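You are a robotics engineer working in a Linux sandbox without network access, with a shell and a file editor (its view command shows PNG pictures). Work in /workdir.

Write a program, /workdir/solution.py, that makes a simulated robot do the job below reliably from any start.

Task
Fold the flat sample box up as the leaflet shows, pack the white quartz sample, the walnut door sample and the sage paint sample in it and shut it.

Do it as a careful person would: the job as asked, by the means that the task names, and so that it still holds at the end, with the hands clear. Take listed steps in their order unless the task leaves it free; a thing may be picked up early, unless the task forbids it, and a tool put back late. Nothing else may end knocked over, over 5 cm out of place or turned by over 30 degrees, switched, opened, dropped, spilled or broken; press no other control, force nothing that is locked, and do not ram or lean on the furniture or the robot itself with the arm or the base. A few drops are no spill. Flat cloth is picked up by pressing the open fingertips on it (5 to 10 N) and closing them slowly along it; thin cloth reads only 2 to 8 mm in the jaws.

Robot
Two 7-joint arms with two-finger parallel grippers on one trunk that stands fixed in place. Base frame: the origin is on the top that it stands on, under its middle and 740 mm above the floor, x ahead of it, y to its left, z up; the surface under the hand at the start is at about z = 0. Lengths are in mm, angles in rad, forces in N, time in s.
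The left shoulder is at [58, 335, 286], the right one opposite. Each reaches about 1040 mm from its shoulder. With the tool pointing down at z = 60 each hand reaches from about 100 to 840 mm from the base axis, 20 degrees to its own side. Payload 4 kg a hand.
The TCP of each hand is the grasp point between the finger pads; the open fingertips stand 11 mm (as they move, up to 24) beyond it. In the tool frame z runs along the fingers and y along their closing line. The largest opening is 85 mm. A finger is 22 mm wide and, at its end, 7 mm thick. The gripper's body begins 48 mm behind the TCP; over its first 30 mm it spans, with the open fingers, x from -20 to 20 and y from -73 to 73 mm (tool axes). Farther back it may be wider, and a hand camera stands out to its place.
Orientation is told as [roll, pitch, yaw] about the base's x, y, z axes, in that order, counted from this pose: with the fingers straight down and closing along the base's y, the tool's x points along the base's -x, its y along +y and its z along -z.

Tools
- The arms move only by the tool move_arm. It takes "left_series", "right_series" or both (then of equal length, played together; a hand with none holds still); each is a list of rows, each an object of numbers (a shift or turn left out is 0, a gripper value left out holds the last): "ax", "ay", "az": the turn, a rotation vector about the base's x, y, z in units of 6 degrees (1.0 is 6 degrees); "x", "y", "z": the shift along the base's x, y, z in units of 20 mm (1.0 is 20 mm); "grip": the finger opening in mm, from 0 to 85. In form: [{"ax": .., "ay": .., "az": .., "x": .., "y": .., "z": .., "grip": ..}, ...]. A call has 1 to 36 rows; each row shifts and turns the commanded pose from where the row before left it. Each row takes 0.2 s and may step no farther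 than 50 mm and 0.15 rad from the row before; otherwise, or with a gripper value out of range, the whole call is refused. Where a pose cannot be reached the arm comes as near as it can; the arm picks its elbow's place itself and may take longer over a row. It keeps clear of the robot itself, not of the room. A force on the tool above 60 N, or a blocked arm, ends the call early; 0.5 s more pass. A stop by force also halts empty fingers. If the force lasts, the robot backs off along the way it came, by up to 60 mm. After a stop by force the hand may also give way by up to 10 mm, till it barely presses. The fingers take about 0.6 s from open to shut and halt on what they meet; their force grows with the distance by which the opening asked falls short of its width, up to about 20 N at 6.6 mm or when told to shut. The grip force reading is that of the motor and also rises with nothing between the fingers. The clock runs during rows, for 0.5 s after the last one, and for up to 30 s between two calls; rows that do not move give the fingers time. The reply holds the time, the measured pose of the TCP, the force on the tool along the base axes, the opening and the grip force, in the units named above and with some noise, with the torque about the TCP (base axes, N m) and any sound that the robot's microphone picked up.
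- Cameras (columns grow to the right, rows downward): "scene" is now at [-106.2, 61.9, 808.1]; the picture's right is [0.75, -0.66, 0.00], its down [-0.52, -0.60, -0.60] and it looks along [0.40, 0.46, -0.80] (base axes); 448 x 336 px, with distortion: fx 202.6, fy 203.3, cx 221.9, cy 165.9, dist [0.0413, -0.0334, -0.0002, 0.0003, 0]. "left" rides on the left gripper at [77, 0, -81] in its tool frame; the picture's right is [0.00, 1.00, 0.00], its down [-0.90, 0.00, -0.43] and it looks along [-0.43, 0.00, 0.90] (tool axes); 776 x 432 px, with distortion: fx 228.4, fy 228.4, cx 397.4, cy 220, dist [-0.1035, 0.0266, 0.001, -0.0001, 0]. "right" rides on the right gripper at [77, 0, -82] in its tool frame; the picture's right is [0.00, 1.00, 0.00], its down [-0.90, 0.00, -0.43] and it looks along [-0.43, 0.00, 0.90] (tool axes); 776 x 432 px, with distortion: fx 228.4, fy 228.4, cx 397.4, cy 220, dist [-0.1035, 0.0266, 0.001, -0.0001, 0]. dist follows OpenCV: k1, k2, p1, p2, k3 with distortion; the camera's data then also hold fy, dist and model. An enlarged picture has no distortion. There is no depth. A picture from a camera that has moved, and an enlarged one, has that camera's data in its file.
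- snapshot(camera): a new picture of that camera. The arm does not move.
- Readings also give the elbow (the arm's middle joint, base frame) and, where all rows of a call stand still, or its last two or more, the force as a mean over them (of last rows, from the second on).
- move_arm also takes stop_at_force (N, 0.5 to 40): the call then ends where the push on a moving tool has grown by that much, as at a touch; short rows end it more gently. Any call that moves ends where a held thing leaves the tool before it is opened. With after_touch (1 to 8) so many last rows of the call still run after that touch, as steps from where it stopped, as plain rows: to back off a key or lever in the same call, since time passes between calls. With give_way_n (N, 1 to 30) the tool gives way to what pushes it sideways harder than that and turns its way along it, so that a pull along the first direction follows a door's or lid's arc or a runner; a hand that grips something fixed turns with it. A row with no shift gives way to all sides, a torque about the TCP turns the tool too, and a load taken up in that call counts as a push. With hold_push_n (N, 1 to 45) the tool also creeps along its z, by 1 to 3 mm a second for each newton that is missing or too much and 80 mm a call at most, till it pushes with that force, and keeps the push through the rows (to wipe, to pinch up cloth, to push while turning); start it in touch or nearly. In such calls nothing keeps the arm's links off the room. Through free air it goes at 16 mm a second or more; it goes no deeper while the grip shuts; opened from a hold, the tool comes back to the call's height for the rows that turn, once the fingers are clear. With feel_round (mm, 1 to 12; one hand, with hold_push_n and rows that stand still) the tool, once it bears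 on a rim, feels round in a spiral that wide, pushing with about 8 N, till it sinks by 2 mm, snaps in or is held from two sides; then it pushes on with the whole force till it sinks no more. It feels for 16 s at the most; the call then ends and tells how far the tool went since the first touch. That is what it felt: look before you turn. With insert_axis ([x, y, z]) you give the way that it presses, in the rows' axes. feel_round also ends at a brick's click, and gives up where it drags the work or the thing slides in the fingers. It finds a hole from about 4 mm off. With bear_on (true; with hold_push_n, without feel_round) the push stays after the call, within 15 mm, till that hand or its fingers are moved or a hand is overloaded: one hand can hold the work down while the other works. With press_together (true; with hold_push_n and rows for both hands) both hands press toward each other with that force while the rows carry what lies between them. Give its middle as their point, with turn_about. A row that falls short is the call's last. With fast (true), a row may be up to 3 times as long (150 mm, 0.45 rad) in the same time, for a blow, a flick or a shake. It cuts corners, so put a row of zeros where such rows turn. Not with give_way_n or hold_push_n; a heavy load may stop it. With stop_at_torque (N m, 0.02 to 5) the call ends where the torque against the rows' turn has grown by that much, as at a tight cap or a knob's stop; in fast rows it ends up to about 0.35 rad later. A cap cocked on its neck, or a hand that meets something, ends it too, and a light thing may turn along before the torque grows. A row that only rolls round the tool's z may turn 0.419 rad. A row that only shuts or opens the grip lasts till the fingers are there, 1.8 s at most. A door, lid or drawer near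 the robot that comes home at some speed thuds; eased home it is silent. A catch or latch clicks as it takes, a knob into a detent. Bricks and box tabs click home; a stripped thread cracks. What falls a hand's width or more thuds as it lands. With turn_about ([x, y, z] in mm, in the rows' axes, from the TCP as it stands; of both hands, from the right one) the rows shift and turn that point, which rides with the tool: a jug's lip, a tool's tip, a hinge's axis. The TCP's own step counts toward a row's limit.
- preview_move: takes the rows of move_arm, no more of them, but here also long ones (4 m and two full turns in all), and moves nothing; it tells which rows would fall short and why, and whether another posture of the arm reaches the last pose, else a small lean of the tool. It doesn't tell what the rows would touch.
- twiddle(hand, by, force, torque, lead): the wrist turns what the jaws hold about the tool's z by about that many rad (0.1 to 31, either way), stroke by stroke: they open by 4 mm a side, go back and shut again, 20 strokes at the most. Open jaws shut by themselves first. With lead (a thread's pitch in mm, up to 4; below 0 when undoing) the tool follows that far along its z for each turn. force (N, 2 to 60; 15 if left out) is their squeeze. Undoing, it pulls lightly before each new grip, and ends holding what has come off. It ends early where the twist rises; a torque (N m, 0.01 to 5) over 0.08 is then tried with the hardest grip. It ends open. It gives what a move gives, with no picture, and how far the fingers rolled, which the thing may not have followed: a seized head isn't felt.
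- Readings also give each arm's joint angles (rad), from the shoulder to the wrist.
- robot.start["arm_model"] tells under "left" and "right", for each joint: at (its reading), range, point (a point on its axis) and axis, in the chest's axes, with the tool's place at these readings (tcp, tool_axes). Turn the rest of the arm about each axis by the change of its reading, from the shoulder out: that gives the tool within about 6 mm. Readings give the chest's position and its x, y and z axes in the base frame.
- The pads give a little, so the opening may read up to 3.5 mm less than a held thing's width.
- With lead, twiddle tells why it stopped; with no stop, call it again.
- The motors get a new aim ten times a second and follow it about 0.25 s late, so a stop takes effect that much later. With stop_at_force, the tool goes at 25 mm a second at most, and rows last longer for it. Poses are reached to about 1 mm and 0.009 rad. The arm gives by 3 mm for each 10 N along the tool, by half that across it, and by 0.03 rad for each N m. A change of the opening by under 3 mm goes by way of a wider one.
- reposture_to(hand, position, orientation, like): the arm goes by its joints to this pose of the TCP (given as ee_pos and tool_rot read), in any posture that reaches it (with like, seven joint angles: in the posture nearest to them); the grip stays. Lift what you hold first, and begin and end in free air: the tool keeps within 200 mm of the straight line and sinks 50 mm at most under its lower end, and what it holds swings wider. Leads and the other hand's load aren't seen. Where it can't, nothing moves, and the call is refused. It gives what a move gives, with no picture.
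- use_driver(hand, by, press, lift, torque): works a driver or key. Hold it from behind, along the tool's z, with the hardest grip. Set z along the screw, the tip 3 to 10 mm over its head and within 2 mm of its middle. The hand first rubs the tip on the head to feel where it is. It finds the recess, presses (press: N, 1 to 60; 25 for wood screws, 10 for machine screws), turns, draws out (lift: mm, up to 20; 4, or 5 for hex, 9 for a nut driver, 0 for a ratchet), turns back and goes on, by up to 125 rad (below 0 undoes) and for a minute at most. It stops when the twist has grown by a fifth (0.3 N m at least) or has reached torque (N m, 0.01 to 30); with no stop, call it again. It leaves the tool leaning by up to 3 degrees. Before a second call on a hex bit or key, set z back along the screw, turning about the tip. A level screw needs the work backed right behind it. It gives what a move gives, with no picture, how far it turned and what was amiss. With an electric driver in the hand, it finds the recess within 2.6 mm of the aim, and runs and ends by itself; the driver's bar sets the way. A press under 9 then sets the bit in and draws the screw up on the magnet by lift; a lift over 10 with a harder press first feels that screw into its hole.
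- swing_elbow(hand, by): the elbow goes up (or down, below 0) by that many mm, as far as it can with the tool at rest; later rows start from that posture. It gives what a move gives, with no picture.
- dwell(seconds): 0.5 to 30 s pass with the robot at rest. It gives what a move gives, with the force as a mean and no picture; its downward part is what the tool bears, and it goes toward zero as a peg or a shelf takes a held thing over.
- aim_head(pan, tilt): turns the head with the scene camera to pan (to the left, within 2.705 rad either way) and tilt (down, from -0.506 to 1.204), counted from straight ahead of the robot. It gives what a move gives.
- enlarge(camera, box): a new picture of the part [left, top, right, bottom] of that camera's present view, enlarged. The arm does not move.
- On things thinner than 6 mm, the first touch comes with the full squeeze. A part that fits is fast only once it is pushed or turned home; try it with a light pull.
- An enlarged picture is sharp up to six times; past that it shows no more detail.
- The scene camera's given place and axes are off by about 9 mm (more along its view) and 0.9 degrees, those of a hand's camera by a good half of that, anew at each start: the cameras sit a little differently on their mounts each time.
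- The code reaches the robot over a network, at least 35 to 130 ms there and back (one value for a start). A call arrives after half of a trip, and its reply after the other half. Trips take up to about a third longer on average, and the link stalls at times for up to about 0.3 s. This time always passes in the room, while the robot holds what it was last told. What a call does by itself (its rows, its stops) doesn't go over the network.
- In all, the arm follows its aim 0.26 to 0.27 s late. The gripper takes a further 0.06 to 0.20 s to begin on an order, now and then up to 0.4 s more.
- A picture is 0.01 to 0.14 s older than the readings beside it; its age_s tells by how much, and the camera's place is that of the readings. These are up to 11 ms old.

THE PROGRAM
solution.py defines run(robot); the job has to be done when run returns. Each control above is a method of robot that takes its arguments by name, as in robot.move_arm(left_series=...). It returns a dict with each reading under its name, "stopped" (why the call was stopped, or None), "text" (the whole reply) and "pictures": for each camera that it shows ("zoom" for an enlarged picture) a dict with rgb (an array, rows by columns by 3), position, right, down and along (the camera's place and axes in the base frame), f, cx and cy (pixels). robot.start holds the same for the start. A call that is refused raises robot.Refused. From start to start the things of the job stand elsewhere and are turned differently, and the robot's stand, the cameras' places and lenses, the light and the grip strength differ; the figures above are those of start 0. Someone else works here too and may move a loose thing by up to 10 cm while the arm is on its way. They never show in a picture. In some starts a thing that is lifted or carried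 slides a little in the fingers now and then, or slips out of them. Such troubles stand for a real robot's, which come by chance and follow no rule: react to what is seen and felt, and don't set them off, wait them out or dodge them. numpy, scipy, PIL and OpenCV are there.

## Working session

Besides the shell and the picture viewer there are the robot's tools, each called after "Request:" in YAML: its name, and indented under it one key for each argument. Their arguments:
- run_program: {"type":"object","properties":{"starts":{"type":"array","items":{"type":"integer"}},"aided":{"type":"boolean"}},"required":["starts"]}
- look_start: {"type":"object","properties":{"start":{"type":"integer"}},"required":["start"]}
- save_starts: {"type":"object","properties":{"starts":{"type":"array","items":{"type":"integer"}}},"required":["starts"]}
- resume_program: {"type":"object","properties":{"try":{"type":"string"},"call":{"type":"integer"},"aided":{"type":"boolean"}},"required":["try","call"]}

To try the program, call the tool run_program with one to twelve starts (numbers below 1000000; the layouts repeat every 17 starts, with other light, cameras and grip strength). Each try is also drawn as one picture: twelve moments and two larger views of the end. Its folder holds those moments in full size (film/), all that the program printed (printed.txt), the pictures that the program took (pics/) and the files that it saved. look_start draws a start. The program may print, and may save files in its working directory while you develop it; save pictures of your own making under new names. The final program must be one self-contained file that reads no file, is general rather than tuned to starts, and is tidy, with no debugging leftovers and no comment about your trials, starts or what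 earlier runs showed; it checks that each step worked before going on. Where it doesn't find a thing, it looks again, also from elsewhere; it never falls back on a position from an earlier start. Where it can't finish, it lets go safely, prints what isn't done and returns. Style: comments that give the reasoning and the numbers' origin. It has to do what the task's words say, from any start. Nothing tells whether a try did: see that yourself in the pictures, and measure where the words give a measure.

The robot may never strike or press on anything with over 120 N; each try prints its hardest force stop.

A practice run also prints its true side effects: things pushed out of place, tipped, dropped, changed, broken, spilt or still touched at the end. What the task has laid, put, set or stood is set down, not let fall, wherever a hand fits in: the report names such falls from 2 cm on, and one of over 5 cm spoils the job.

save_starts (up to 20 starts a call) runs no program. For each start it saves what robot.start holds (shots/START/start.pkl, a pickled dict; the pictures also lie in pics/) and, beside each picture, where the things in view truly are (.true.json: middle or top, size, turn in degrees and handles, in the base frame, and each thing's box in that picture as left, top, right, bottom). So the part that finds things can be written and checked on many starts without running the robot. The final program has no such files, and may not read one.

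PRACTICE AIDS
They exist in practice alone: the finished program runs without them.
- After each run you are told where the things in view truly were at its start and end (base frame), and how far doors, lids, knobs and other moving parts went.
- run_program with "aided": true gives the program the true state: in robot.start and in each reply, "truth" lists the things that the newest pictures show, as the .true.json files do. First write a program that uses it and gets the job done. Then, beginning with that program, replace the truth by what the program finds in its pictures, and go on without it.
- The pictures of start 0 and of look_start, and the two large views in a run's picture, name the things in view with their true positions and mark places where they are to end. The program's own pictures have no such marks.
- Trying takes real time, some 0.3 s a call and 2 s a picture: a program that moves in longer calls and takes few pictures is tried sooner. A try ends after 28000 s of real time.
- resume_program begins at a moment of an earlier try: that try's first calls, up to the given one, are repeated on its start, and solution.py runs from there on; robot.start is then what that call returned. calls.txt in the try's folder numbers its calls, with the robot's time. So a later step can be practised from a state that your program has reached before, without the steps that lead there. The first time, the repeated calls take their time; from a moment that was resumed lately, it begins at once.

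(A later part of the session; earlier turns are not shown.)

```bash
cd /workdir; awk '$1>=770' runs/064_start50/log.txt | grep -v " lift " | cut -c1-200
```

```text
      HEARD 606 stopped in row 3 (left hand): the held thing left the tool; the commanded pose is now the measured one
      HEARD 664 heard: click, click
  774 gripped l tip=0,89,26 e=0,-1,1 F=0,0,1 w=3 oF=0,0,0 bw=0 box=548,499,30t1
  776 slid l tip=-14,-8,26 e=0,-1,1 F=0,-1,0 w=3 oF=1,0,0 box=550,396,7t1
  779 look 1 err [-0.9  0.7 -0.9]  box=550,397,8t0
  786 look 1 err [-0.7 -1.9 -1. ]  
  794 bear l tip=-290,40,7 e=0,0,0 F=1,0,38 w=0 oF=0,0,0 lid=0
  800 look 1 err [ 0.2 -3.  -1.2] fw+6 
  800 way right (22, 12, 1)
  803 bear l tip=-292,40,7 e=0,0,0 F=0,8,41 w=0 oF=-1,1,-1 
  809 edge r tip=-289,-142,1 e=0,0,0 F=-1,-2,2 w=0 oF=1,8,37 
  824 deepest r tip=-286,-71,12 e=1,0,2 F=-1,-3,4 w=0 oF=2,7,38 llw=161
  830 creased r tip=-286,-72,6 e=0,0,0 F=-1,0,25 w=0 oF=1,7,39 llw=172 rbe=85
  832 look 1 err [-0.4 -2.1 -1. ] fw+5 llw=100
  832 done r tip=-289,-112,86 e=0,0,0 F=1,0,1 w=0 oF=1,7,41 
  832 == crease right lid wing call 382 cpu 132
  832 score 54.6
  852 look 1 err [-1.9 -1.6 -0.9] fw+7 
  859 bear r tip=-291,-40,5 e=0,0,0 F=-1,-1,31 w=0 oF=0,0,-1 
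  865 look 1 err [-2.4  0.2 -0.7] fw+7 lid=0
  865 way left (-22, 34, 1)
  868 bear r tip=-291,-41,5 e=0,0,0 F=0,-5,31 w=0 oF=0,0,0 
  875 edge l tip=-287,139,4 e=0,0,0 F=0,1,1 w=0 oF=0,-5,30 rlw=1
  886 edge l tip=-289,139,3 e=0,0,0 F=0,0,0 w=0 oF=0,-5,30 
  902 deepest l tip=-285,70,13 e=2,-1,1 F=1,1,6 w=0 oF=0,-6,30 rlw=159 box=550,396,7t0
  908 creased l tip=-285,69,7 e=0,0,0 F=3,-1,24 w=0 oF=0,-7,30 rlw=172
  910 look 1 err [-2.7  0.2  0.3] fw+7 rlw-36 rlw=100
  910 done l tip=-289,104,103 e=0,0,0 F=-1,0,0 w=0 oF=0,-6,30 
  910 falls short
  910 score 54.8
  915 look 1 err [-0.5 -1.3 -0.6] fw+5 rlw-36 box=548,393,8t0
  922 bear r tip=-250,-45,5 e=0,0,0 F=-1,0,30 w=0 oF=-1,0,0 
  926 look 1 err [-2.6  0.4 -0.2] fw+5 rlw-37 
  926 way left (22, 24, 1)
  930 bear r tip=-248,-44,5 e=0,0,0 F=2,-5,29 w=0 oF=0,1,0 
  936 deepest l tip=-243,72,13 e=0,0,2 F=0,0,4 w=0 oF=2,-4,27 rlw=159
  942 creased l tip=-243,71,6 e=0,0,0 F=2,-2,24 w=0 oF=1,-4,27 rlw=172
  944 look 2 err [-1.1 -0.8 -0.5] fw+5 rlw=103
  944 done l tip=-248,103,103 e=0,0,0 F=0,0,0 w=0 oF=2,-6,29 
  944 score 44.1
  960 look 1 err [4.1 0.8 0.1] fw+6 box=546,390,8t0
  968 bear r tip=0,1,10 e=0,0,0 F=0,0,18 w=0 oF=0,0,0 bw=0 iw=88
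  983 look 1 err [-1.2  0.1 -0.1] fw+6 rbe-4 
  983 way left ('right', 12, -1)
  988 pinched l tip=-239,83,15 e=-1,-2,0 F=0,-3,-1 w=3 oF=0,0,19 bw=1 rlw=102
  996 raised l tip=-177,85,119 e=0,0,1 F=1,0,-6 w=3 oF=0,2,18 bw=53 lid=-6 rbe=88 rlw=103 box=546,391,8t0
  998 look 1 err [-2.1  0.2 -0.5] fw+6 rbe-4 lid+6 bw=14 rbe=86 rlw=101
  998 done l tip=-154,71,157 e=0,-2,1 F=1,0,0 w=36 oF=0,3,17 
  998 == upright back wall call 464 cpu 142
  998 score 48.3
 1029 look 1 err [ 3.3  1.3 -0.8] fw+4 bw-5 rbe-5 lid=-3 box=543,388,8t0
 1037 bear l tip=0,0,7 e=0,0,0 F=1,-1,40 w=0 oF=0,0,0 
 1044 look 1 err [ 0.1 -0.8 -1. ] fw+4 rbe-5 
 1044 way right (-45, -34, -1)
 1059 held r tip=-87,-46,217 e=-1,-1,0 F=0,0,-1 w=0 oF=2,0,40 bw=88 lid=10 rs=90 box=543,389,8t0
 1064 look 1 err [ 2.2 -0.2 -1. ] fw+4 rbe-5 lid-10 bw=36
 1064 done r tip=-319,-47,210 e=2,-1,2 F=1,-1,0 w=0 oF=1,-1,40 
 1064 == pack white quartz sample call 490 cpu 145
 1064 score 80.2
 1081 sample True [ 0.3  4.6 -0.1] bw=35 lid=-1 box=541,388,8t0
 1083 sample False [-0.5  0.5  0. ] 
 1088 grasped l tip=7,305,5 e=0,0,0 F=-1,0,0 w=48 oF=0,-1,0 WH=517,693,176z10
 1095 in hand [0. 0. 0.]
 1100 down l tip=-55,-1,8 e=0,0,0 F=-1,0,-3 w=48 oF=0,0,0 WH=491,379,97z13
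 1103 laid [-0.6 -0.9 -0.4] False 
 1103 == pack walnut door sample call 512 cpu 147
 1103 score 80.5
 1114 sample True [ 0.2 -0.   0. ] 
 1116 sample False [-0.2  0.4  0. ] 
 1121 grasped l tip=162,-138,5 e=-1,-1,0 F=0,0,0 w=48 oF=1,1,1 WA=723,273,-93z10
 1126 in hand [-0.4  1.3 -1.6]
 1131 down l tip=24,-31,8 e=0,0,0 F=1,0,1 w=48 oF=0,0,0 WA=568,362,-173z13
 1134 laid [ 0.1  2.  -0.7] False 
 1134 == pack sage paint sample call 531 cpu 149
 1134 score 80.5
 1142 sample True [-0.1  0.1  0. ] 
 1144 sample False [ 0.2 -0.1  0. ] 
 1149 grasped l tip=58,-224,6 e=0,0,1 F=0,-1,-1 w=48 oF=0,0,0 SA=626,174,-67z10
 1156 in hand [-2.1 -2.7 -1.7]
 1160 down l tip=23,32,29 e=0,0,0 F=0,0,-1 w=48 oF=0,0,0 SA=557,424,7z33
 1161 in hand [ 1.8 -1.5 -2.2]
 1166 down l tip=28,36,9 e=0,0,0 F=0,1,1 w=48 oF=0,0,0 SA=566,429,7z13
 1169 laid [ 1.5 -1.5 -0.7] False WA=568,360,-173z13
 1169 == shut lid call 553 cpu 152
 1169 score 65.4
 1176 look 1 err [-0.5 -1.  -1. ] rbe-4 
 1176 way left (35, 24, -1)
 1180 lid 2 l tip=-225,36,147 e=-1,1,0 F=-1,0,0 w=85 oF=0,0,-1 bw=43 lid=-0 flap=76 rbe=87 box=541,388,7t0 SA=566,428,7z13
 1182 lid 5 l tip=-159,35,197 e=-2,0,0 F=-1,-1,0 w=85 oF=0,0,0 bw=62 lid=2 flap=60 rbe=88
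 1184 lid 8 l tip=-77,35,219 e=-1,0,1 F=-1,3,4 w=85 oF=0,0,0 bw=80 lbe=89 lid=6 flap=40 rbe=89 box=541,388,8t0 WH=491,378,97z13 WA=568,359,-173z13
 1186 lid 11 l tip=-14,36,210 e=0,1,4 F=1,1,7 w=85 oF=0,0,0 bw=73 lid=36 flap=9 box=541,387,8t0
 1188 lid 14 l tip=24,36,181 e=-3,1,15 F=-7,1,27 w=86 oF=0,-1,1 fw=89 llw=103 lid=63 flap=-1 rbe=93 rlw=104 rs=92 box=548,388,8t0 WH=498,379,97z13 WA=576,360,-173z13 SA=573,429,7z13
 1188 TROUBLE the lid is stuck 
 1188 trouble l tip=24,36,181 e=-3,1,15 F=-7,1,27 w=86 oF=0,-1,1 
 1188 trouble r tip=-254,-410,405 e=0,0,0 F=0,-1,1 w=0 oF=-7,1,27 
 1190 look 2 err [-9.1 -0.2 -0.6] bw-24 rbe-6 lid-12 flap+53 fw=90 llw=100 lid=26 flap=22 rbe=88 rlw=103 box=550,388,8t0 WH=500,379,97z13 WA=577,360,-173z13 SA=575,429,7z13
 1190 score 79.6
 1197 look 1 err [-1.  -0.5 -0.2] bw+7 rbe-5 lid-10 llw+5 flap+54 bw=37 lbe=88 ls=92
 1197 way left (0, 0, -1)
 1201 lid 2 l tip=-148,0,199 e=1,0,1 F=1,0,1 w=85 oF=0,0,0 bw=44 lid=28 flap=34 SA=574,429,7z13
 1203 lid 5 l tip=-69,1,216 e=0,1,-1 F=0,0,0 w=85 oF=0,0,0 bw=59 lbe=89 lid=35 rbe=89
 1205 lid 8 l tip=-11,1,204 e=1,1,2 F=-1,0,1 w=85 oF=0,0,1 bw=69 lid=42
 1206 lid 11 l tip=27,2,162 e=-1,2,0 F=0,1,1 w=85 oF=0,0,0 lid=50 SA=575,429,7z13
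 1208 lid 14 l tip=50,-1,115 e=0,-1,2 F=1,1,2 w=86 oF=0,0,0 lid=59 flap=32 SA=574,429,7z13
 1210 lid 17 l tip=58,0,88 e=-2,0,4 F=3,0,3 w=86 oF=0,1,0 lid=73 flap=9 box=546,388,8t0 WH=495,379,97z13 WA=573,360,-173z13 SA=570,428,7z13
 1211 squeezed 65 l tip=48,-1,88 e=-2,0,1 F=1,1,2 w=66 oF=0,0,0 lid=76 flap=-14 box=531,386,8t0 WH=481,376,98z13 WA=559,358,-173z13 SA=555,426,7z13
 1215 lowered l tip=56,0,67 e=0,0,0 F=0,0,1 w=66 oF=0,-1,0 lid=82 flap=-23
 1223 pressed l tip=66,-1,57 e=-1,-1,1 F=-2,0,5 w=66 oF=0,0,0 fw=89 lid=91 flap=-50 SA=556,426,7z13
      HEARD 1224 stopped in row 4 (left hand): the held thing left the tool; the commanded pose is now the measured one
 1224 contradicted (np.int64(71), np.int64(65))
 1259 look 1 err [ 0.5  1.8 -0.3] wt+22 lfe-5 rfe-6 bw+28 lbe-14 rbe-10 lid+38 llw-33 rlw-19 flap+59 fw=90 lid=54 flap=-6 rlw=102 box=526,385,8t0 WH=477,376,97z13 WA=554,358,-173z13 SA=551,426,7z13
 1259 done l tip=78,27,211 e=0,0,0 F=0,0,0 w=85 oF=0,1,0 
END 1259.2 
```

View /workdir/runs/064_start50/film.png

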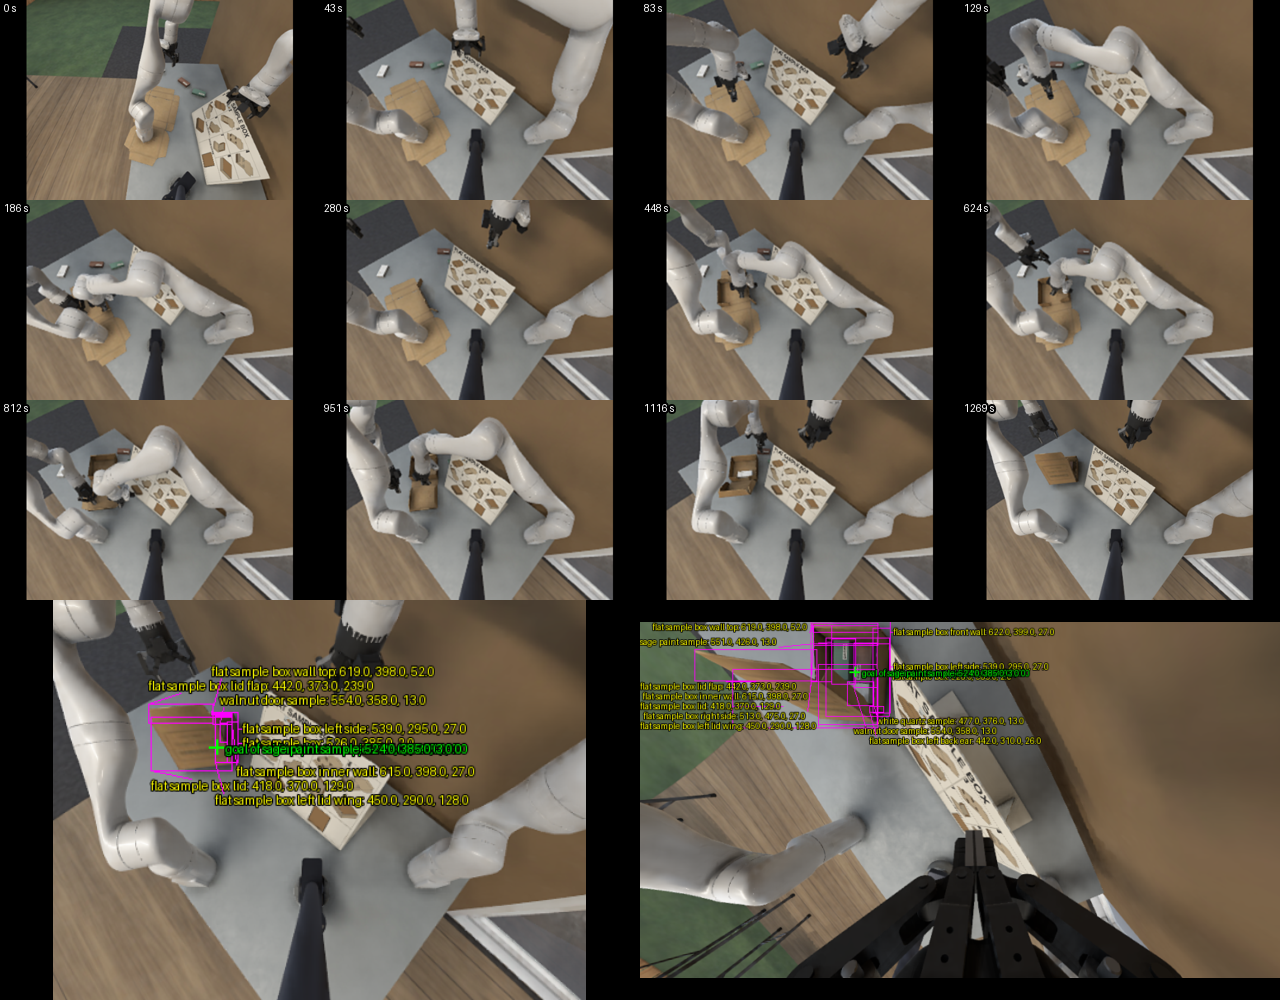

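```bash
cd /workdir; sed -n 1,362p dev/src/45_strokes.py
```

```text
# --------------------------------------------------------------------------- the strokes

HOVER = 78.0  # fingertip height that clears the standing walls
LEANS = (0, -12, 12, -24, 24, -34, 34)


def hold_ways(spots, beside):
    """Shut fingertips press the card on the table; they lean only the way that they are stiff."""
    def make(spot, heading, lean, roll):
        R = turn(UP, heading) @ turn(EY, lean) @ turn(UP, roll) @ TOOL_DOWN
        low = np.abs(R[2, :2]) @ TIP_HALF
        tip = np.array([(*spot, HOVER), (*spot, CARD)]) + low * UP
        return tip - TIP * R[:, 2], [R, R], [0, 0]

    choices = [(lean * 0.25 + lean ** 2 / 200 + 2 * (roll > 0), (spot, heading, lean, roll))
               for spot in spots for heading in range(0, 360, 30) for lean in (0, 14, 27, 38)
               for roll in (0, 180) if lean or not roll]
    return Ways(make, choices, beside, room=8.0)


class EdgeStroke:
    """Fingertips that work on a panel from beyond its free edge, narrow side first.

    Points are (way out from the crease, height) of the fingertips' foremost and lowest part.
    """

    def __init__(self, name, along, lean, flip, opening=0.0, yaw=0.0):
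        point, self.out, self.axis = crease(name)
        self.origin, self.opening = point * [1, 1, 0] + along * self.axis, opening
        slant = turn(UP, yaw) @ turn(self.out, lean)
        self.R = slant @ tool_axes(-UP, flip * self.axis)
        tips = tip_reach(opening) * self.R[:, 2]
        self.corners = tips + (np.outer([-1, 1], (opening / 2 + TIP_HALF[1]) * self.axis)
                               - TIP_HALF[0] * self.out) @ slant.T
        self.edge = ((tips @ self.axis) * self.axis + (self.corners @ self.out).min() * self.out
                     + self.corners[:, 2].min() * UP)

    def poses(self, points):
        points = np.array(points, float)
        P = self.origin + points[:, :1] * self.out + points[:, 1:] * UP - self.edge
        return P, np.repeat(self.R[None], len(P), 0), np.full(len(P), self.opening)


STRIDE_YAW = 6.0


def lifting_stroke(name, along, lean, flip):
    """How the fingertips begin to lift a flat panel. For the long front flap they stand apart, on
    either side of the gap between its tabs, and the one that the lean will raise is in front."""
    if name in ROLL:
        return EdgeStroke(name, along, -lean / 8, flip, 36.0, STRIDE_YAW * np.sign(lean))
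    return EdgeStroke(name, along, lean, flip)


def push_points(length, deepest, under=14.0):
    """Where the fingertips go to push a slightly raised panel over to `deepest` degrees.

    Up to the upright their side bears on the panel's edge, then their end on its back.
    """
    points = [(length + 14, 2.0), (length - 4, 2.0)]
    for a in np.radians(np.linspace(36, deepest, int((deepest - 36) / 9) + 2)):
        radius = length - under * np.clip((np.degrees(a) - 70) / 25, 0, 1)
        drop = under * np.clip((95 - np.degrees(a)) / 25, 0, 1)
        points.append((radius * np.cos(a) + CARD / 2 * np.sin(a),
                       CARD / 2 * (1 - np.cos(a)) + radius * np.sin(a) - drop))
    return points


def edge_ways(name, points, alongs, beside):
    """Ways to lift a flat panel and push it through `points`, from and to above the walls."""
    points = np.array(points, float)
    keys = points[np.linspace(0, len(points) - 1, 4).astype(int)]
    landing = [(keys[0, 0] + 8, HOVER), (keys[0, 0] + 8, 0)]
    keys = np.vstack([keys[1:], (keys[-1, 0], HOVER + 10)])

    def make(*choice):
        return map(np.concatenate, zip(lifting_stroke(name, *choice).poses(landing),
                                       EdgeStroke(name, *choice).poses(keys)))

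    return finger_ways(make, alongs, beside, (-12, 12) if name in ROLL else LEANS)


def ear_path(name, angles, sweep, heading, lean, roll):
    """The side of the shut fingers takes an ear round its upright crease, through `sweep`.

    The push also tips the side wall inward, and the ear's end then drags on the card under it.
    So the fingertips begin low and far out, and rise only once the ear is well on its way.
    """
    R = turn(UP, heading) @ turn(EY, lean) @ turn(UP, roll) @ TOOL_DOWN
    side, shift = panel_frames(angles)[PANELS[name][0]]
    point, out, axis = crease(name)
    fingers = np.array(list(itertools.product((-11, 11), (-7, 7), (0, -24)))) @ R.T
    tips = []
    for angle in sweep:
        share = np.clip(angle / 70, 0, 1)
        height = 17 + 8 * share
        point[1] = np.sign(point[1]) * (FLOOR_Y + height)
        fold = side @ turn(axis, angle)
        back = -fold[:, 2]
        standoff = CARD / 2 - (fingers @ back).min()
        tip = side @ point + shift + (45 - 7 * share) * fold @ out + standoff * back
        ends = fingers[::2]  # the corner that leads is at that height, and none is near the card
        tips.append([*tip[:2], max(height - ends[np.argmin(ends @ back), 2], 8 - ends[:, 2].min())])
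    tips = np.array([[*tips[0][:2], HOVER], *tips, [*tips[-1][:2], HOVER]])
    return tips - TIP * R[:, 2], np.repeat(R[None], len(tips), 0), np.zeros(len(tips))


def ear_ways(name, angles, sweep, beside):
    """Early in the sweep the fingertips have to lead: the hand may not lean over the ear."""
    side = panel_frames(angles)[PANELS[name][0]][0]
    backs = -(side @ turn(crease(name)[2], np.array([0.0, 40.0])))[:, :, 2]
    choices = [(lean * 0.25 + lean ** 2 / 80, (heading, lean, roll))
               for heading in range(0, 360, 30) for lean in (0, 14, 26)
               for roll in (0, 90, 180, 270) if lean or not roll
               if (backs @ turn(UP, heading) @ EX).min() * lean > -0.5]
    return Ways(lambda *choice: ear_path(name, angles, sweep, *choice), choices, beside)


def stand_path(name, along, lean, flip):
    """The side of the shut fingers pushes a side wall from outside to just past the upright."""
    return EdgeStroke(name, along, lean, flip).poses(
        [(24, HOVER), (24, 30), (-5, 30), (14, 34), (14, HOVER)])


def finger_ways(make, alongs, beside, leans=LEANS):
    """Ways for a stroke that may be made anywhere along a crease, and leaning along it."""
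    return Ways(make, [(abs(lean) * 0.2 + lean ** 2 / 150 + abs(along) * 0.04, (along, lean, flip))
                       for along in alongs for lean in leans for flip in (-1, 1)], beside)


def jaw_poses(name, lines, along, lean, flip):
    """Poses of jaws that close across a panel's crease, leaning along it by `lean`.

    Each line: the outer fingertip's place (out from the crease, height), the tool's tilt outward
    and the opening.
    """
    point, out, axis = crease(name)
    P, R = [], []
    for x, z, tilt, opening in lines:
        upright = turn(axis, -tilt) @ tool_axes(-UP, flip * out)
        middle = (point * [1, 1, 0] + along * axis + x * out + z * UP
                  - opening / 2 * flip * upright[:, 1])
        leaning = upright @ turn(EY, lean * flip)
        P.append(middle - TIP_HALF[0] * abs(np.sin(np.radians(lean))) * upright[:, 2] / 2
                 - tip_reach(opening) * leaning[:, 2])
        R.append(leaning)
    return np.array(P), np.array(R), np.array(lines, float)[:, 3]


def jaw_ways(name, lines, alongs, beside):
    choices = [(abs(lean) * 0.3 + lean ** 2 / 100 + abs(along) * 0.04, (along, lean, flip))
               for along in alongs for lean in LEANS for flip in (-1, 1)]
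    return Ways(lambda *choice: jaw_poses(name, lines, *choice), choices, beside)


def inner_wall_line(angles):
    """The inner wall's crease and its free edge, each as (out from the front crease, height)."""
    R, t = panel_frames(angles)["inner wall"]
    ends = np.array([(INNER_X, 0, CARD / 2), (INNER_END, 0, CARD / 2)]) @ R.T + t
    return ends[:, [0, 2]] - [FLOOR_X, 0]


def roll_lines(angles):
    """The tip of the inner finger pushes the front wall up and the inner wall over and down. The
    outer finger follows, and keeps the front wall up once the push begins to point outward."""
    def touch(wall, top, slope):
        root = inner_wall_line({"front wall": wall, "wall top": top})[0]
        sine, cosine = np.sin(np.radians(slope)), np.cos(np.radians(slope))
        return root + 32 * np.array([cosine, sine]) + CARD / 2 * np.array([sine, -cosine])

    start, top = angles.get("front wall", 0), angles.get("wall top", 0)
    bend = top + angles.get("inner wall", 0)
    across, along = np.array([0.866, -0.5]), np.array([0.5, 0.866])  # at a tilt of 30 degrees
    tips = [touch(wall, top, wall + bend) + 50 * across for wall in np.linspace(start, 90, 4)]
    tips += [touch(90, slope - 100, slope) + 48 * across for slope in (120, 143)]
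    tips = [tips[0] + 22 * across + 50 * along, tips[0] + 22 * across] + tips
    lines = [(*tip, 30, 43) for tip in tips]
    if bend > 55:  # it has been rolled before and has sprung back: the open jaws go round it
        lines = [(55, 100, 30, 85), (55, 34, 30, 85), (3, 36, 30, 85)]
    for slope in range(165, 226, 15):
        x, z = touch(90, min(slope - 100, 96), slope)
        tilt = np.interp(slope, [195, 255], [30, 0])
        outer = np.interp(slope, [165, 195], [6, CARD / 2])
        opening = (outer - x) / np.cos(np.radians(tilt))
        lines.append((outer, z - opening * np.sin(np.radians(tilt)), tilt, opening))
    # The tabs scrape over the floor before they reach their slots. The pads would hold the inner
    # wall down on it, so they shut on its very end.
    return lines + [(1.5, 15, 10, 30), (1.5, 6, 0, 30), (1.5, 6, 0, 10), (11.5, HOVER + 5, 0, 30)]


def seat_path(along, lean, flip):
    """The end of the shut fingers comes down across the wall top."""
    return EdgeStroke("front wall", along, lean, flip).poses([(-15.5, 88), (-15.5, 55)])


def grip_lines(name, angles):
    """Jaws come down over a standing wall and shut on it, half way up."""
    if name == "front wall":
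        middle = 3.35 - CARD - 3.7  # the roll is 9.7 mm thick, inward of its crease
    else:
        middle = 30 * np.cos(np.radians(angles[name]))
    return [(middle + 24, HOVER, 0, 48), (middle + 24, 25, 0, 48), (middle, 25, 0, 0)]


def lift_path(side, lean, flip):
    """The jaws take a standing wing and lift the lid by it, round the back wall's crease.

    They lean inward as the wing does: bent back to the upright, it would stay so.
    """
    point, _, axis = crease("back wall")
    _, out, wing_axis = crease(side + " lid wing")
    fold = turn(wing_axis, 103.0)
    grip = np.array([-238.0, SIDES[side] * LID_Y, CARD / 2]) + 14 * fold @ out
    P, R, opening = [], [], []
    for wall, above, width in ([(0, 64, 36), (0, 0, 36)] + [(a, 0, 0) for a in range(0, 51, 10)]
                               + [(50, 0, 36), (50, 45, 36)]):
        across = turn(axis, wall) @ fold[:, 2]
        down = turn(axis, lean + 0.4 * wall) @ -UP
        R.append(tool_axes(unit(down - (down @ across) * across), flip * across))
        tip = point + turn(axis, wall) @ (grip - point)
        P.append(tip - (tip_reach(width) + above) * R[-1][:, 2])
        opening.append(width)
    return np.array(P), np.array(R), np.array(opening, float)


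def lift_ways(beside):
    choices = [(abs(lean + 10) * 0.25 + (lean + 10) ** 2 / 150, (side, lean, flip))
               for side in SIDES for lean in (-20, -10, 0, 12) for flip in (-1, 1)]
    return Ways(lift_path, choices, beside)


def lid_slope(angles):
    """How steeply the lid's end stands over the back wall's crease."""
    directions = np.exp(1j * np.radians(np.cumsum([angles.get("back wall", 0), angles.get("lid", 0)])))
    return np.degrees(np.angle(directions @ [BACK, LID_LENGTH]))


def lid_point(slope):
    """Where a fingertip goes to push the lid from behind to this slope.

    It is (way out from the back wall's crease, height). Up to 90 degrees the back wall and the
    lid rise as one, with the finger's side at the lid's end. Then the wall stands against the
    ears and the lid goes on alone, with the finger's end on its back.
    """
    a, wall = np.radians([slope, min(slope, 90)])
    radius = np.interp(slope, [70, 95, 150], [LID_LENGTH, LID_LENGTH - 20, 124])
    drop = np.interp(slope, [70, 95], [17, 0])
    return np.array([BACK * np.cos(wall) + radius * np.cos(a) + CARD / 2 * np.sin(a), max(
        BACK * np.sin(wall) + radius * np.sin(a) + CARD / 2 * (1 - np.cos(a)) - drop, 4)])


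def slopes(start, end):
    return np.linspace(start, end, int(abs(end - start) / 7) + 2)


def upright_points(slope):
    """The shut fingers come down behind the lid's end, push it just past upright and go back."""
    rise = [lid_point(a) for a in slopes(slope - 4, 98)]
    back = [lid_point(a) for a in slopes(90, 40)]
    return np.array([rise[0] + (25, 90), rise[0] + (25, 0), *rise]), np.array(
        [*back, back[-1] + (30, 70)])


def shut_line(slope, opening=85.0):
    """The rear fingertip pushes the lid, whose end is between the open jaws. As the hand tilts
    forward, the front fingertip comes to stand before the flap, 10 mm above the flap's edge.
    Once the flap is in, the hand levels out, which keeps that fingertip above the wall top."""
    ahead = np.interp(slope, [TUCKED_SLOPE, SHUT_SLOPE], [0, 7])
    tilt = np.interp(slope, [110, 155, TUCKED_SLOPE, SHUT_SLOPE], [0, -18, -18, 6])
    return *(lid_point(slope) - (ahead, 0)), tilt, opening


def shut_lines(slope):
    x, z, *rest = shut_line(slope - 4)
    return [(x + 15, z + 70, *rest), (x + 15, z, *rest)] + [
        shut_line(a) for a in slopes(slope - 4, TUCK_SLOPE)]


# The flap's edge comes down to the wall top at a slope of 166 degrees; at 170 it is well inside.
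TUCK_SLOPE, TUCKED_SLOPE, SHUT_SLOPE = 160.0, 169.5, 181.0
# How deep each crease is folded. Held there for some seconds, card springs back to 0.6 of that.
# The sides yield only 162 degrees, as their ears then bear on the flat walls.
DEEPEST = {"side": 168.0, "ear": 156.0, "front wall": 84.0, "wing": 168.0, "flap": 140.0}
ALONGS = {"side": (0, -50, 50), "front wall": (0,), "wing": (0, -22, 22),
          "flap": (0, -35, 35)}
FLOOR_SPOTS = [(0, 0), (-50, -45), (-50, 45), (50, -45), (50, 45)]
LID_SPOTS = [(-240, 0), (-190, -40), (-190, 40), (-290, -40), (-290, 40), (-175, 0),
             (-250, -45), (-250, 45)]


def kind_of(name):
    return name if name in DEEPEST else name.split()[-1]


def edge_force(name):
    """The push (N) against a flat panel's edge whose friction then lifts it.

    A crease breaks at 0.22 N m, which takes 10 N on a short panel. The long front flap needs 3 N,
    and with more than 10 N it would buckle and break the wrong crease.
    """
    return 7.0 if name in ROLL else 15.0


def panel_length(name):
    """From a crease to the panel's free edge."""
    point, out, _ = crease(name)
    return ((outline("inner wall" if name in ROLL else name) - point) @ out).max()


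def make_step(kind, name, angles):
    """A step of this kind on the named panel, with the box standing as `angles` say."""
    if kind in ("lift", "upright", "shut"):
        moving = ["back wall", "lid"] + LID_FLAPS
    else:
        moving = ROLL if name in ROLL else [name] + [e for e in EARS if PANELS[e][0] == name]
    beside = raised_solids(angles, without=moving)
    stages, shove = [{name: 90}], None
    footing = outline("floor") * 0.8
    if kind in ("crease", "ear"):
        deepest = DEEPEST[kind_of(name)]
        stages = [{name: angle} for angle in (20, 40, 62, 90, deepest)]
    if kind == "crease":
        length, alongs = panel_length(name), ALONGS[kind_of(name)]
        work = edge_ways(name, push_points(length, deepest), alongs, beside)
        point, out, axis = crease(name)
        footing = np.vstack([footing] + [point + (length + 36) * out + a * axis for a in alongs])
        shove = -out * edge_force(name)
    elif kind == "ear":
        work = ear_ways(name, angles, [angles.get(name, 0) - 22, 40, 100, deepest], beside)
    elif kind == "stand":
        work = finger_ways(lambda *choice: stand_path(name, *choice), (0, -55, 55), beside)
    elif kind == "roll":
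        work = jaw_ways(name, roll_lines(angles), (0, -45, 45), beside)
        stages.append({name: 90, "wall top": 80})
    elif kind == "seat":
        work = finger_ways(seat_path, (0, -40, 40), beside)
    elif kind == "lift":
        work, stages = lift_ways(beside), [{name: 25}, {name: 50}]
    else:
        slope = lid_slope(angles)
        if kind == "upright":
            keys = np.vstack(upright_points(slope))
            keys = np.vstack([keys[0], keys[1::2]])
            work = finger_ways(lambda *choice: EdgeStroke(name, *choice).poses(keys), (0, -45, 45), beside)
        else:
            lines = shut_lines(slope)
            lines = lines[:2] + lines[2::3] + [shut_line(a, 65) for a in (TUCK_SLOPE, TUCKED_SLOPE, SHUT_SLOPE)]
            work = jaw_ways("back wall", lines, (0, -35, 35), beside)
        stages = [{"back wall": 62}, {"back wall": 92, "lid": 12}]
    if name in LID_FLAPS:
        footing = np.vstack([footing, outline("lid")])
    stages = [angles] + [{**angles, **stage} for stage in stages]
    swept = sum((raised_solids(stage, set(PANELS) - set(moving)) for stage in stages[1:]),
                raised_solids(angles))
    hold = None if kind in ("seat", "shut") else hold_ways(
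        LID_SPOTS if name in LID_FLAPS else FLOOR_SPOTS, swept)
    return Step(work, hold, stages, footing, shove)


# The samples, measured in pictures; and their places in the box (x, y, turn). The first lies
```

```bash
cd /workdir; for d in runs/06[34]_start*; do grep -q "== shut" $d/log.txt || continue; echo "== $d"; sed -n '/== shut/,$p' $d/log.txt | grep -E "way|lid (2|8|14|17) |squeezed|lowered|pressed|look|falls|contra" | sed -E 's/ oF=[-0-9,]+//; s/ (WH|WA|SA)=[^ ]+//g; s/ (lbe|rbe|rs|ls|iw|wt|fw|lfe|rfe)[=+-][-0-9]+//g; s/ e=[-0-9,]+//; s/ w=8[56]//' | cut -c7-110; done | head -230
```

```text
== runs/063_start30
look 1 err [ 0.6 -1.4 -0.7] 
way left (-35, 0, 1)
lid 2 l tip=-225,-36,146 F=-1,0,0 bw=44 lid=-0
lid 8 l tip=-77,-33,216 F=-1,0,0 bw=80 lid=6
lid 14 l tip=27,-35,164 F=0,0,0 lid=35
lid 17 l tip=49,-34,113 F=-1,1,0 lid=55
squeezed 65 l tip=50,-35,86 F=1,0,0 w=66 lid=69 flap=102 box=350,398,63t0
lowered l tip=56,-35,67 F=0,0,1 w=66 lid=79 flap=95
pressed l tip=67,-35,56 F=0,0,0 w=65 lid=90 flap=90
look 2 err [ 2.9  0.1 -0.3] lid-4 bw+5 flap-13 bw=87 flap=89
== runs/063_start36
look 1 err [ 1.2 -1.9 -0.4] 
way left (0, 0, 1)
lid 2 l tip=-228,0,143 F=0,1,0 bw=43
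lid 8 l tip=-77,0,216 F=0,0,0 bw=81 lid=6
lid 14 l tip=27,0,163 F=-1,0,1 lid=35
lid 17 l tip=50,1,114 F=0,0,0 lid=56
squeezed 65 l tip=50,0,87 F=1,1,1 w=66 flap=100 box=364,373,58t0
lowered l tip=55,0,66 F=0,0,2 w=65 lid=80 flap=95
pressed l tip=66,1,55 F=0,0,0 w=65 lid=91 flap=89
look 2 err [ 2.7  0.4 -0.2] bw+7 lid-6 flap-10 bw=88
== runs/063_start38
look 1 err [ 0.9 -0.2 -0.2] llw+4 
way left (0, 0, -1)
lid 2 l tip=-222,0,147 F=-1,0,1 bw=45 lid=-0
lid 8 l tip=-74,-1,216 F=0,0,0 bw=81 lid=6
lid 14 l tip=27,0,163 F=-2,-1,0 lid=35 box=270,181,-112t0
lid 17 l tip=49,0,113 F=0,0,1 lid=55 box=270,182,-112t0
squeezed 65 l tip=51,0,89 F=1,0,5 w=68 lid=68 flap=100 box=270,181,-113t0
lowered l tip=55,0,68 F=1,0,1 w=65 lid=81 flap=93 box=270,181,-112t0
pressed l tip=66,-1,55 F=-1,-1,1 w=65 lid=91 flap=89
look 1 err [ 1.1 -0.7 -0.4] llw+4 flap-12 flap=88
== runs/063_start40
look 1 err [-0.  -0.9 -0.3]  
way left (-35, -12, -1)
lid 2 l tip=-222,-35,150 F=0,0,1 bw=44 lid=-0 box=536,286,2t0
lid 8 l tip=-73,-34,218 F=0,-1,-1 bw=81 lid=6
lid 14 l tip=28,-35,164 F=1,0,2 lid=35 flap=79 box=535,287,2t0
lid 17 l tip=49,-35,113 F=0,1,0 lid=56
squeezed 65 l tip=52,-35,88 F=0,0,2 w=66 lid=72 flap=102 box=537,287,3t0
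lowered l tip=56,-35,68 F=1,0,1 w=66 lid=82 flap=96
pressed l tip=67,-35,56 F=0,0,1 w=65 lid=91 flap=89 box=538,287,3t0
look 1 err [-1.   1.8 -0.7] flap-9 bw=88 flap=88
== runs/063_start46
look 1 err [-1.   0.3  0.4]  
way left (-35, -12, -1)
lid 2 l tip=-221,-35,149 F=0,0,0 bw=45 lid=-0
lid 8 l tip=-73,-35,217 F=0,-1,0 bw=81 lid=6
lid 14 l tip=27,-35,163 F=-1,1,0 lid=35 box=462,338,17t0
lid 17 l tip=49,-35,114 F=-1,0,1 lid=55 box=462,339,17t0
squeezed 65 l tip=51,-35,87 F=1,-2,1 w=66 lid=70 flap=104 box=462,339,17t0
lowered l tip=56,-35,68 F=1,1,1 w=66 lid=80 flap=99
pressed l tip=66,-35,57 F=0,0,0 w=65 lid=91 flap=89 box=465,339,17t0
look 1 err [-0.9  1.6 -0.2] flap-10 flap=88
== runs/063_start49
look 1 err [0.4 0.4 0.1] rlw-4 
way left (0, 0, -1)
lid 2 l tip=-229,-1,138 F=-1,1,1 bw=42 box=394,397,-122t0
lid 8 l tip=-80,1,215 F=0,0,0 bw=80 lid=5
lid 14 l tip=26,0,164 F=-1,-1,1 lid=34
lid 17 l tip=49,-1,113 F=-1,0,1 lid=55
squeezed 65 l tip=50,0,89 F=0,-1,4 w=67 lid=67 flap=102
lowered l tip=56,2,66 F=1,-2,1 w=66 lid=80 flap=94
pressed l tip=66,1,55 F=1,-1,1 w=65 lid=91 flap=89
look 1 err [-0.1 -0.7 -0.3] llw+4 flap-10 rlw-4 bw=88
== runs/064_start50
look 1 err [-0.5 -1.  -1. ] 
way left (35, 24, -1)
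lid 2 l tip=-225,36,147 F=-1,0,0 bw=43 lid=-0 flap=76 box=541,388,7t0
lid 8 l tip=-77,35,219 F=-1,3,4 bw=80 lid=6 flap=40 box=541,388,8t0
lid 14 l tip=24,36,181 F=-7,1,27 llw=103 lid=63 flap=-1 rlw=104 box=548,388,8t0
look 2 err [-9.1 -0.2 -0.6] bw-24 lid-12 flap+53 llw=100 lid=26 flap=22 rlw=103 box=550,388,8t0
look 1 err [-1.  -0.5 -0.2] bw+7 lid-10 llw+5 flap+54 bw=37
way left (0, 0, -1)
lid 2 l tip=-148,0,199 F=1,0,1 bw=44 lid=28 flap=34
lid 8 l tip=-11,1,204 F=-1,0,1 bw=69 lid=42
lid 14 l tip=50,-1,115 F=1,1,2 lid=59 flap=32
lid 17 l tip=58,0,88 F=3,0,3 lid=73 flap=9 box=546,388,8t0
squeezed 65 l tip=48,-1,88 F=1,1,2 w=66 lid=76 flap=-14 box=531,386,8t0
lowered l tip=56,0,67 F=0,0,1 w=66 lid=82 flap=-23
pressed l tip=66,-1,57 F=-2,0,5 w=66 lid=91 flap=-50
contradicted (np.int64(71), np.int64(65))
look 1 err [ 0.5  1.8 -0.3] bw+28 lid+38 llw-33 rlw-19 flap+59 lid=54 flap=-6 rlw=102 box=526,385,8t0
== runs/064_start51
look 1 err [ 1.5 -0.4 -0.3]  
way left (0, 0, -1)
lid 2 l tip=-222,0,149 F=1,0,0 bw=45 lid=0
lid 8 l tip=-74,0,217 F=0,-1,-1 bw=81 lid=6
lid 14 l tip=28,0,164 F=-1,-1,0 lid=36
lid 17 l tip=49,0,115 F=0,-1,0 lid=55
squeezed 65 l tip=50,1,89 F=-1,2,3 w=67 lid=67 flap=101 box=247,161,-114t0
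squeezed 59 l tip=51,-1,79 F=0,1,0 w=60 lid=78 flap=99
lowered l tip=53,0,68 F=1,1,1 w=60 lid=83 flap=97 box=248,161,-114t0
pressed l tip=64,-1,55 F=0,0,1 w=60 lid=91 flap=89
look 1 err [ 1.5 -1.3 -0.5] flap-10 
== runs/064_start53
look 1 err [-1.4 -0.7 -0.8] flap-5 
way left (35, 0, -1)
lid 2 l tip=-223,36,146 F=0,0,0 bw=44 lid=-0
lid 8 l tip=-75,33,217 F=-1,0,-1 bw=80 lid=6
lid 14 l tip=28,34,163 F=-1,0,0 lid=35 box=319,251,-139t0
lid 17 l tip=49,34,112 F=-1,2,1 lid=56
squeezed 65 l tip=50,35,88 F=1,-1,5 w=68 flap=102
lowered l tip=56,35,66 F=1,0,2 w=65 lid=82 flap=94
pressed l tip=67,35,54 F=0,0,0 w=65 lid=91 flap=89
look 1 err [ 0.5  1.3 -0.1] flap-23 lid=92 flap=88
== runs/064_start54
look 1 err [1.6 1.5 0.2] rlw+4 
way left (0, 0, 1)
lid 2 l tip=-223,1,148 F=0,0,0 bw=45 lid=-0
lid 8 l tip=-74,1,216 F=0,0,0 bw=81 lid=6
lid 14 l tip=28,1,162 F=-1,0,0 lid=36
lid 17 l tip=49,-1,112 F=0,0,1 lid=56
squeezed 65 l tip=50,1,89 F=0,0,4 w=68 lid=68 flap=99
squeezed 59 l tip=51,0,79 F=1,1,0 w=59 bw=87 lid=77
lowered l tip=54,0,68 F=0,0,0 w=59 lid=83 flap=94
pressed l tip=64,0,55 F=-1,1,0 w=59 bw=90 lid=91 flap=89
look 1 err [4.3 1.7 0.2] lid+4 flap-11 rlw+4 bw=87
== runs/064_start55
look 1 err [ 1.2 -1.8  0.6]  
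way left (0, 0, -1)
lid 2 l tip=-223,-1,147 F=-1,-1,0 bw=44 lid=-0 box=242,158,-114t0
lid 8 l tip=-75,1,216 F=0,0,0 bw=81 lid=6
lid 14 l tip=26,0,164 F=0,0,1 lid=35
lid 17 l tip=49,0,113 F=0,0,0 lid=56
squeezed 65 l tip=49,0,86 F=1,0,1 w=66 lid=70 flap=103 box=241,157,-115t0
lowered l tip=56,1,66 F=-1,0,1 w=65 lid=79 flap=96 box=241,157,-114t0
pressed l tip=67,0,54 F=0,0,-1 w=65 lid=91 flap=89
look 1 err [ 0.6 -0.6 -0.7] flap-9 flap=88
== runs/064_start56
look 1 err [-0.8 -2.5  0.2] 
way left (0, 0, -1)
lid 2 l tip=-221,0,149 F=0,-1,0 bw=44 lid=-0 flap=78 box=380,391,-114t0
lid 8 l tip=-74,-1,216 F=0,0,0 bw=81 lid=6
lid 14 l tip=28,0,163 F=-1,0,0 lid=35 flap=77
lid 17 l tip=49,0,114 F=-1,0,0 lid=55 box=381,391,-114t0
squeezed 65 l tip=49,0,89 F=1,-2,3 w=68 flap=102
lowered l tip=56,0,67 F=0,1,1 w=66 lid=80 flap=95
pressed l tip=66,0,55 F=-1,0,1 w=65 lid=91 flap=89
look 2 err [ 1.  -0.6 -0.2] lid+8 flap-13 
== runs/064_start58
look 1 err [ 0.1  0.4 -0. ] 
way left (-35, 0, 1)
lid 2 l tip=-219,-35,151 F=0,0,0 bw=45 lid=0
lid 8 l tip=-71,-34,216 F=0,-1,-1 bw=82 lid=6
lid 14 l tip=27,-34,161 F=-1,-1,1 lid=35
lid 17 l tip=49,-34,113 F=0,0,1 lid=56
squeezed 65 l tip=50,-36,87 F=1,0,1 w=68 flap=100
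lowered l tip=56,-35,65 F=0,0,2 w=64 lid=79 flap=97
pressed l tip=66,-36,56 F=1,0,0 w=66 lid=91 flap=90
look 1 err [2.7 1.6 0.3] bw-6 lid-34 flap-12 lid=90 flap=89
falls short
look 1 err [ 3.2 -1.3  0.2] bw-7 lid-35 flap-10 
way left (0, -12, -1)
lid 2 l tip=42,0,140 F=0,1,1 
lid 8 l tip=60,0,85 F=0,1,-1 
squeezed 65 l tip=50,1,88 F=-1,1,0 w=65 
lowered l tip=57,0,68 F=2,0,0 w=65 
pressed l tip=67,1,57 F=0,0,1 w=65 lid=93 flap=86
look 1 err [3.3 0.5 0.2] bw-6 flap-8 
== runs/064_start59
look 1 err [-0.9 -2.  -0.5]  
way left (-35, -12, -1)
lid 2 l tip=-221,-35,151 F=-1,-1,0 bw=45 lid=-0
lid 8 l tip=-72,-35,217 F=1,0,0 bw=81 lid=6
lid 14 l tip=27,-34,164 F=-1,0,0 lid=35
lid 17 l tip=50,-35,115 F=0,1,1 lid=56 flap=78 box=472,387,25t0
squeezed 65 l tip=51,-35,89 F=1,2,1 w=66 flap=103
lowered l tip=57,-35,68 F=0,-1,1 w=66 lid=79 flap=96
pressed l tip=67,-35,57 F=0,1,1 w=65 lid=91 flap=89
look 1 err [ 2.4 -2.4 -0.3] lid-4 flap-15 bw-4 flap=88
falls short
look 1 err [-0.  -3.  -0.2] flap-21 
way left (0, 0, -1)
lid 2 l tip=60,0,84 F=0,0,0 
squeezed 65 l tip=50,0,87 F=0,1,-1 w=65 
lowered l tip=56,0,67 F=0,0,-1 w=65 
pressed l tip=67,0,56 F=0,-1,1 w=65 lid=93 flap=87
look 1 err [-1.1 -3.2 -0.2] lid-4 flap-19 
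== runs/064_start60
look 1 err [-1.   0.5  0.6] llw+5 
way left (0, 0, -1)
lid 2 l tip=-231,0,139 F=0,0,-1 bw=41
lid 8 l tip=-83,0,216 F=-1,0,-1 bw=79 lid=5
lid 14 l tip=26,0,166 F=-1,1,0 lid=34
lid 17 l tip=50,1,113 F=0,0,2 lid=55
squeezed 65 l tip=51,0,87 F=1,0,0 w=66 lid=70 flap=102
lowered l tip=56,0,67 F=0,-1,2 w=65 lid=79 flap=95
pressed l tip=66,0,54 F=1,0,1 w=65 lid=92 flap=89
look 1 err [0.6 0.3 0.1] llw+5 flap-13 flap=88
== runs/064_start61
look 1 err [ 1.6 -0.1 -0.6] 
way left (35, 0, -1)
lid 2 l tip=-224,35,147 F=0,0,0 bw=44 lid=-0
lid 8 l tip=-76,35,216 F=0,-1,0 bw=81 lid=6
lid 14 l tip=25,35,163 F=-1,1,-1 lid=35 box=220,199,-119t0
lid 17 l tip=48,35,113 F=0,0,0 lid=55
squeezed 65 l tip=49,35,89 F=1,0,5 w=68 lid=68 flap=100
lowered l tip=56,35,67 F=-1,0,1 w=65 lid=80 flap=95
pressed l tip=67,35,55 F=0,1,0 w=65 lid=91 flap=89
look 2 err [4.4 1.  0.1] lid-40 bw-6 flap-11 flap=88
falls short
look 1 err [ 3.6 -1.4  0. ] lid-42 flap-11 bw=88
way right (0, 0, -1)
lid 2 r tip=37,-1,146 F=0,0,0 
lid 8 r tip=60,0,83 F=0,0,1 
squeezed 65 r tip=50,0,87 F=1,1,0 w=65 
lowered r tip=56,-1,66 F=-1,0,1 w=65
pressed r tip=66,0,55 F=1,0,0 w=65 lid=94 flap=86
look 1 err [4.1 0.2 0. ] flap-9 
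```

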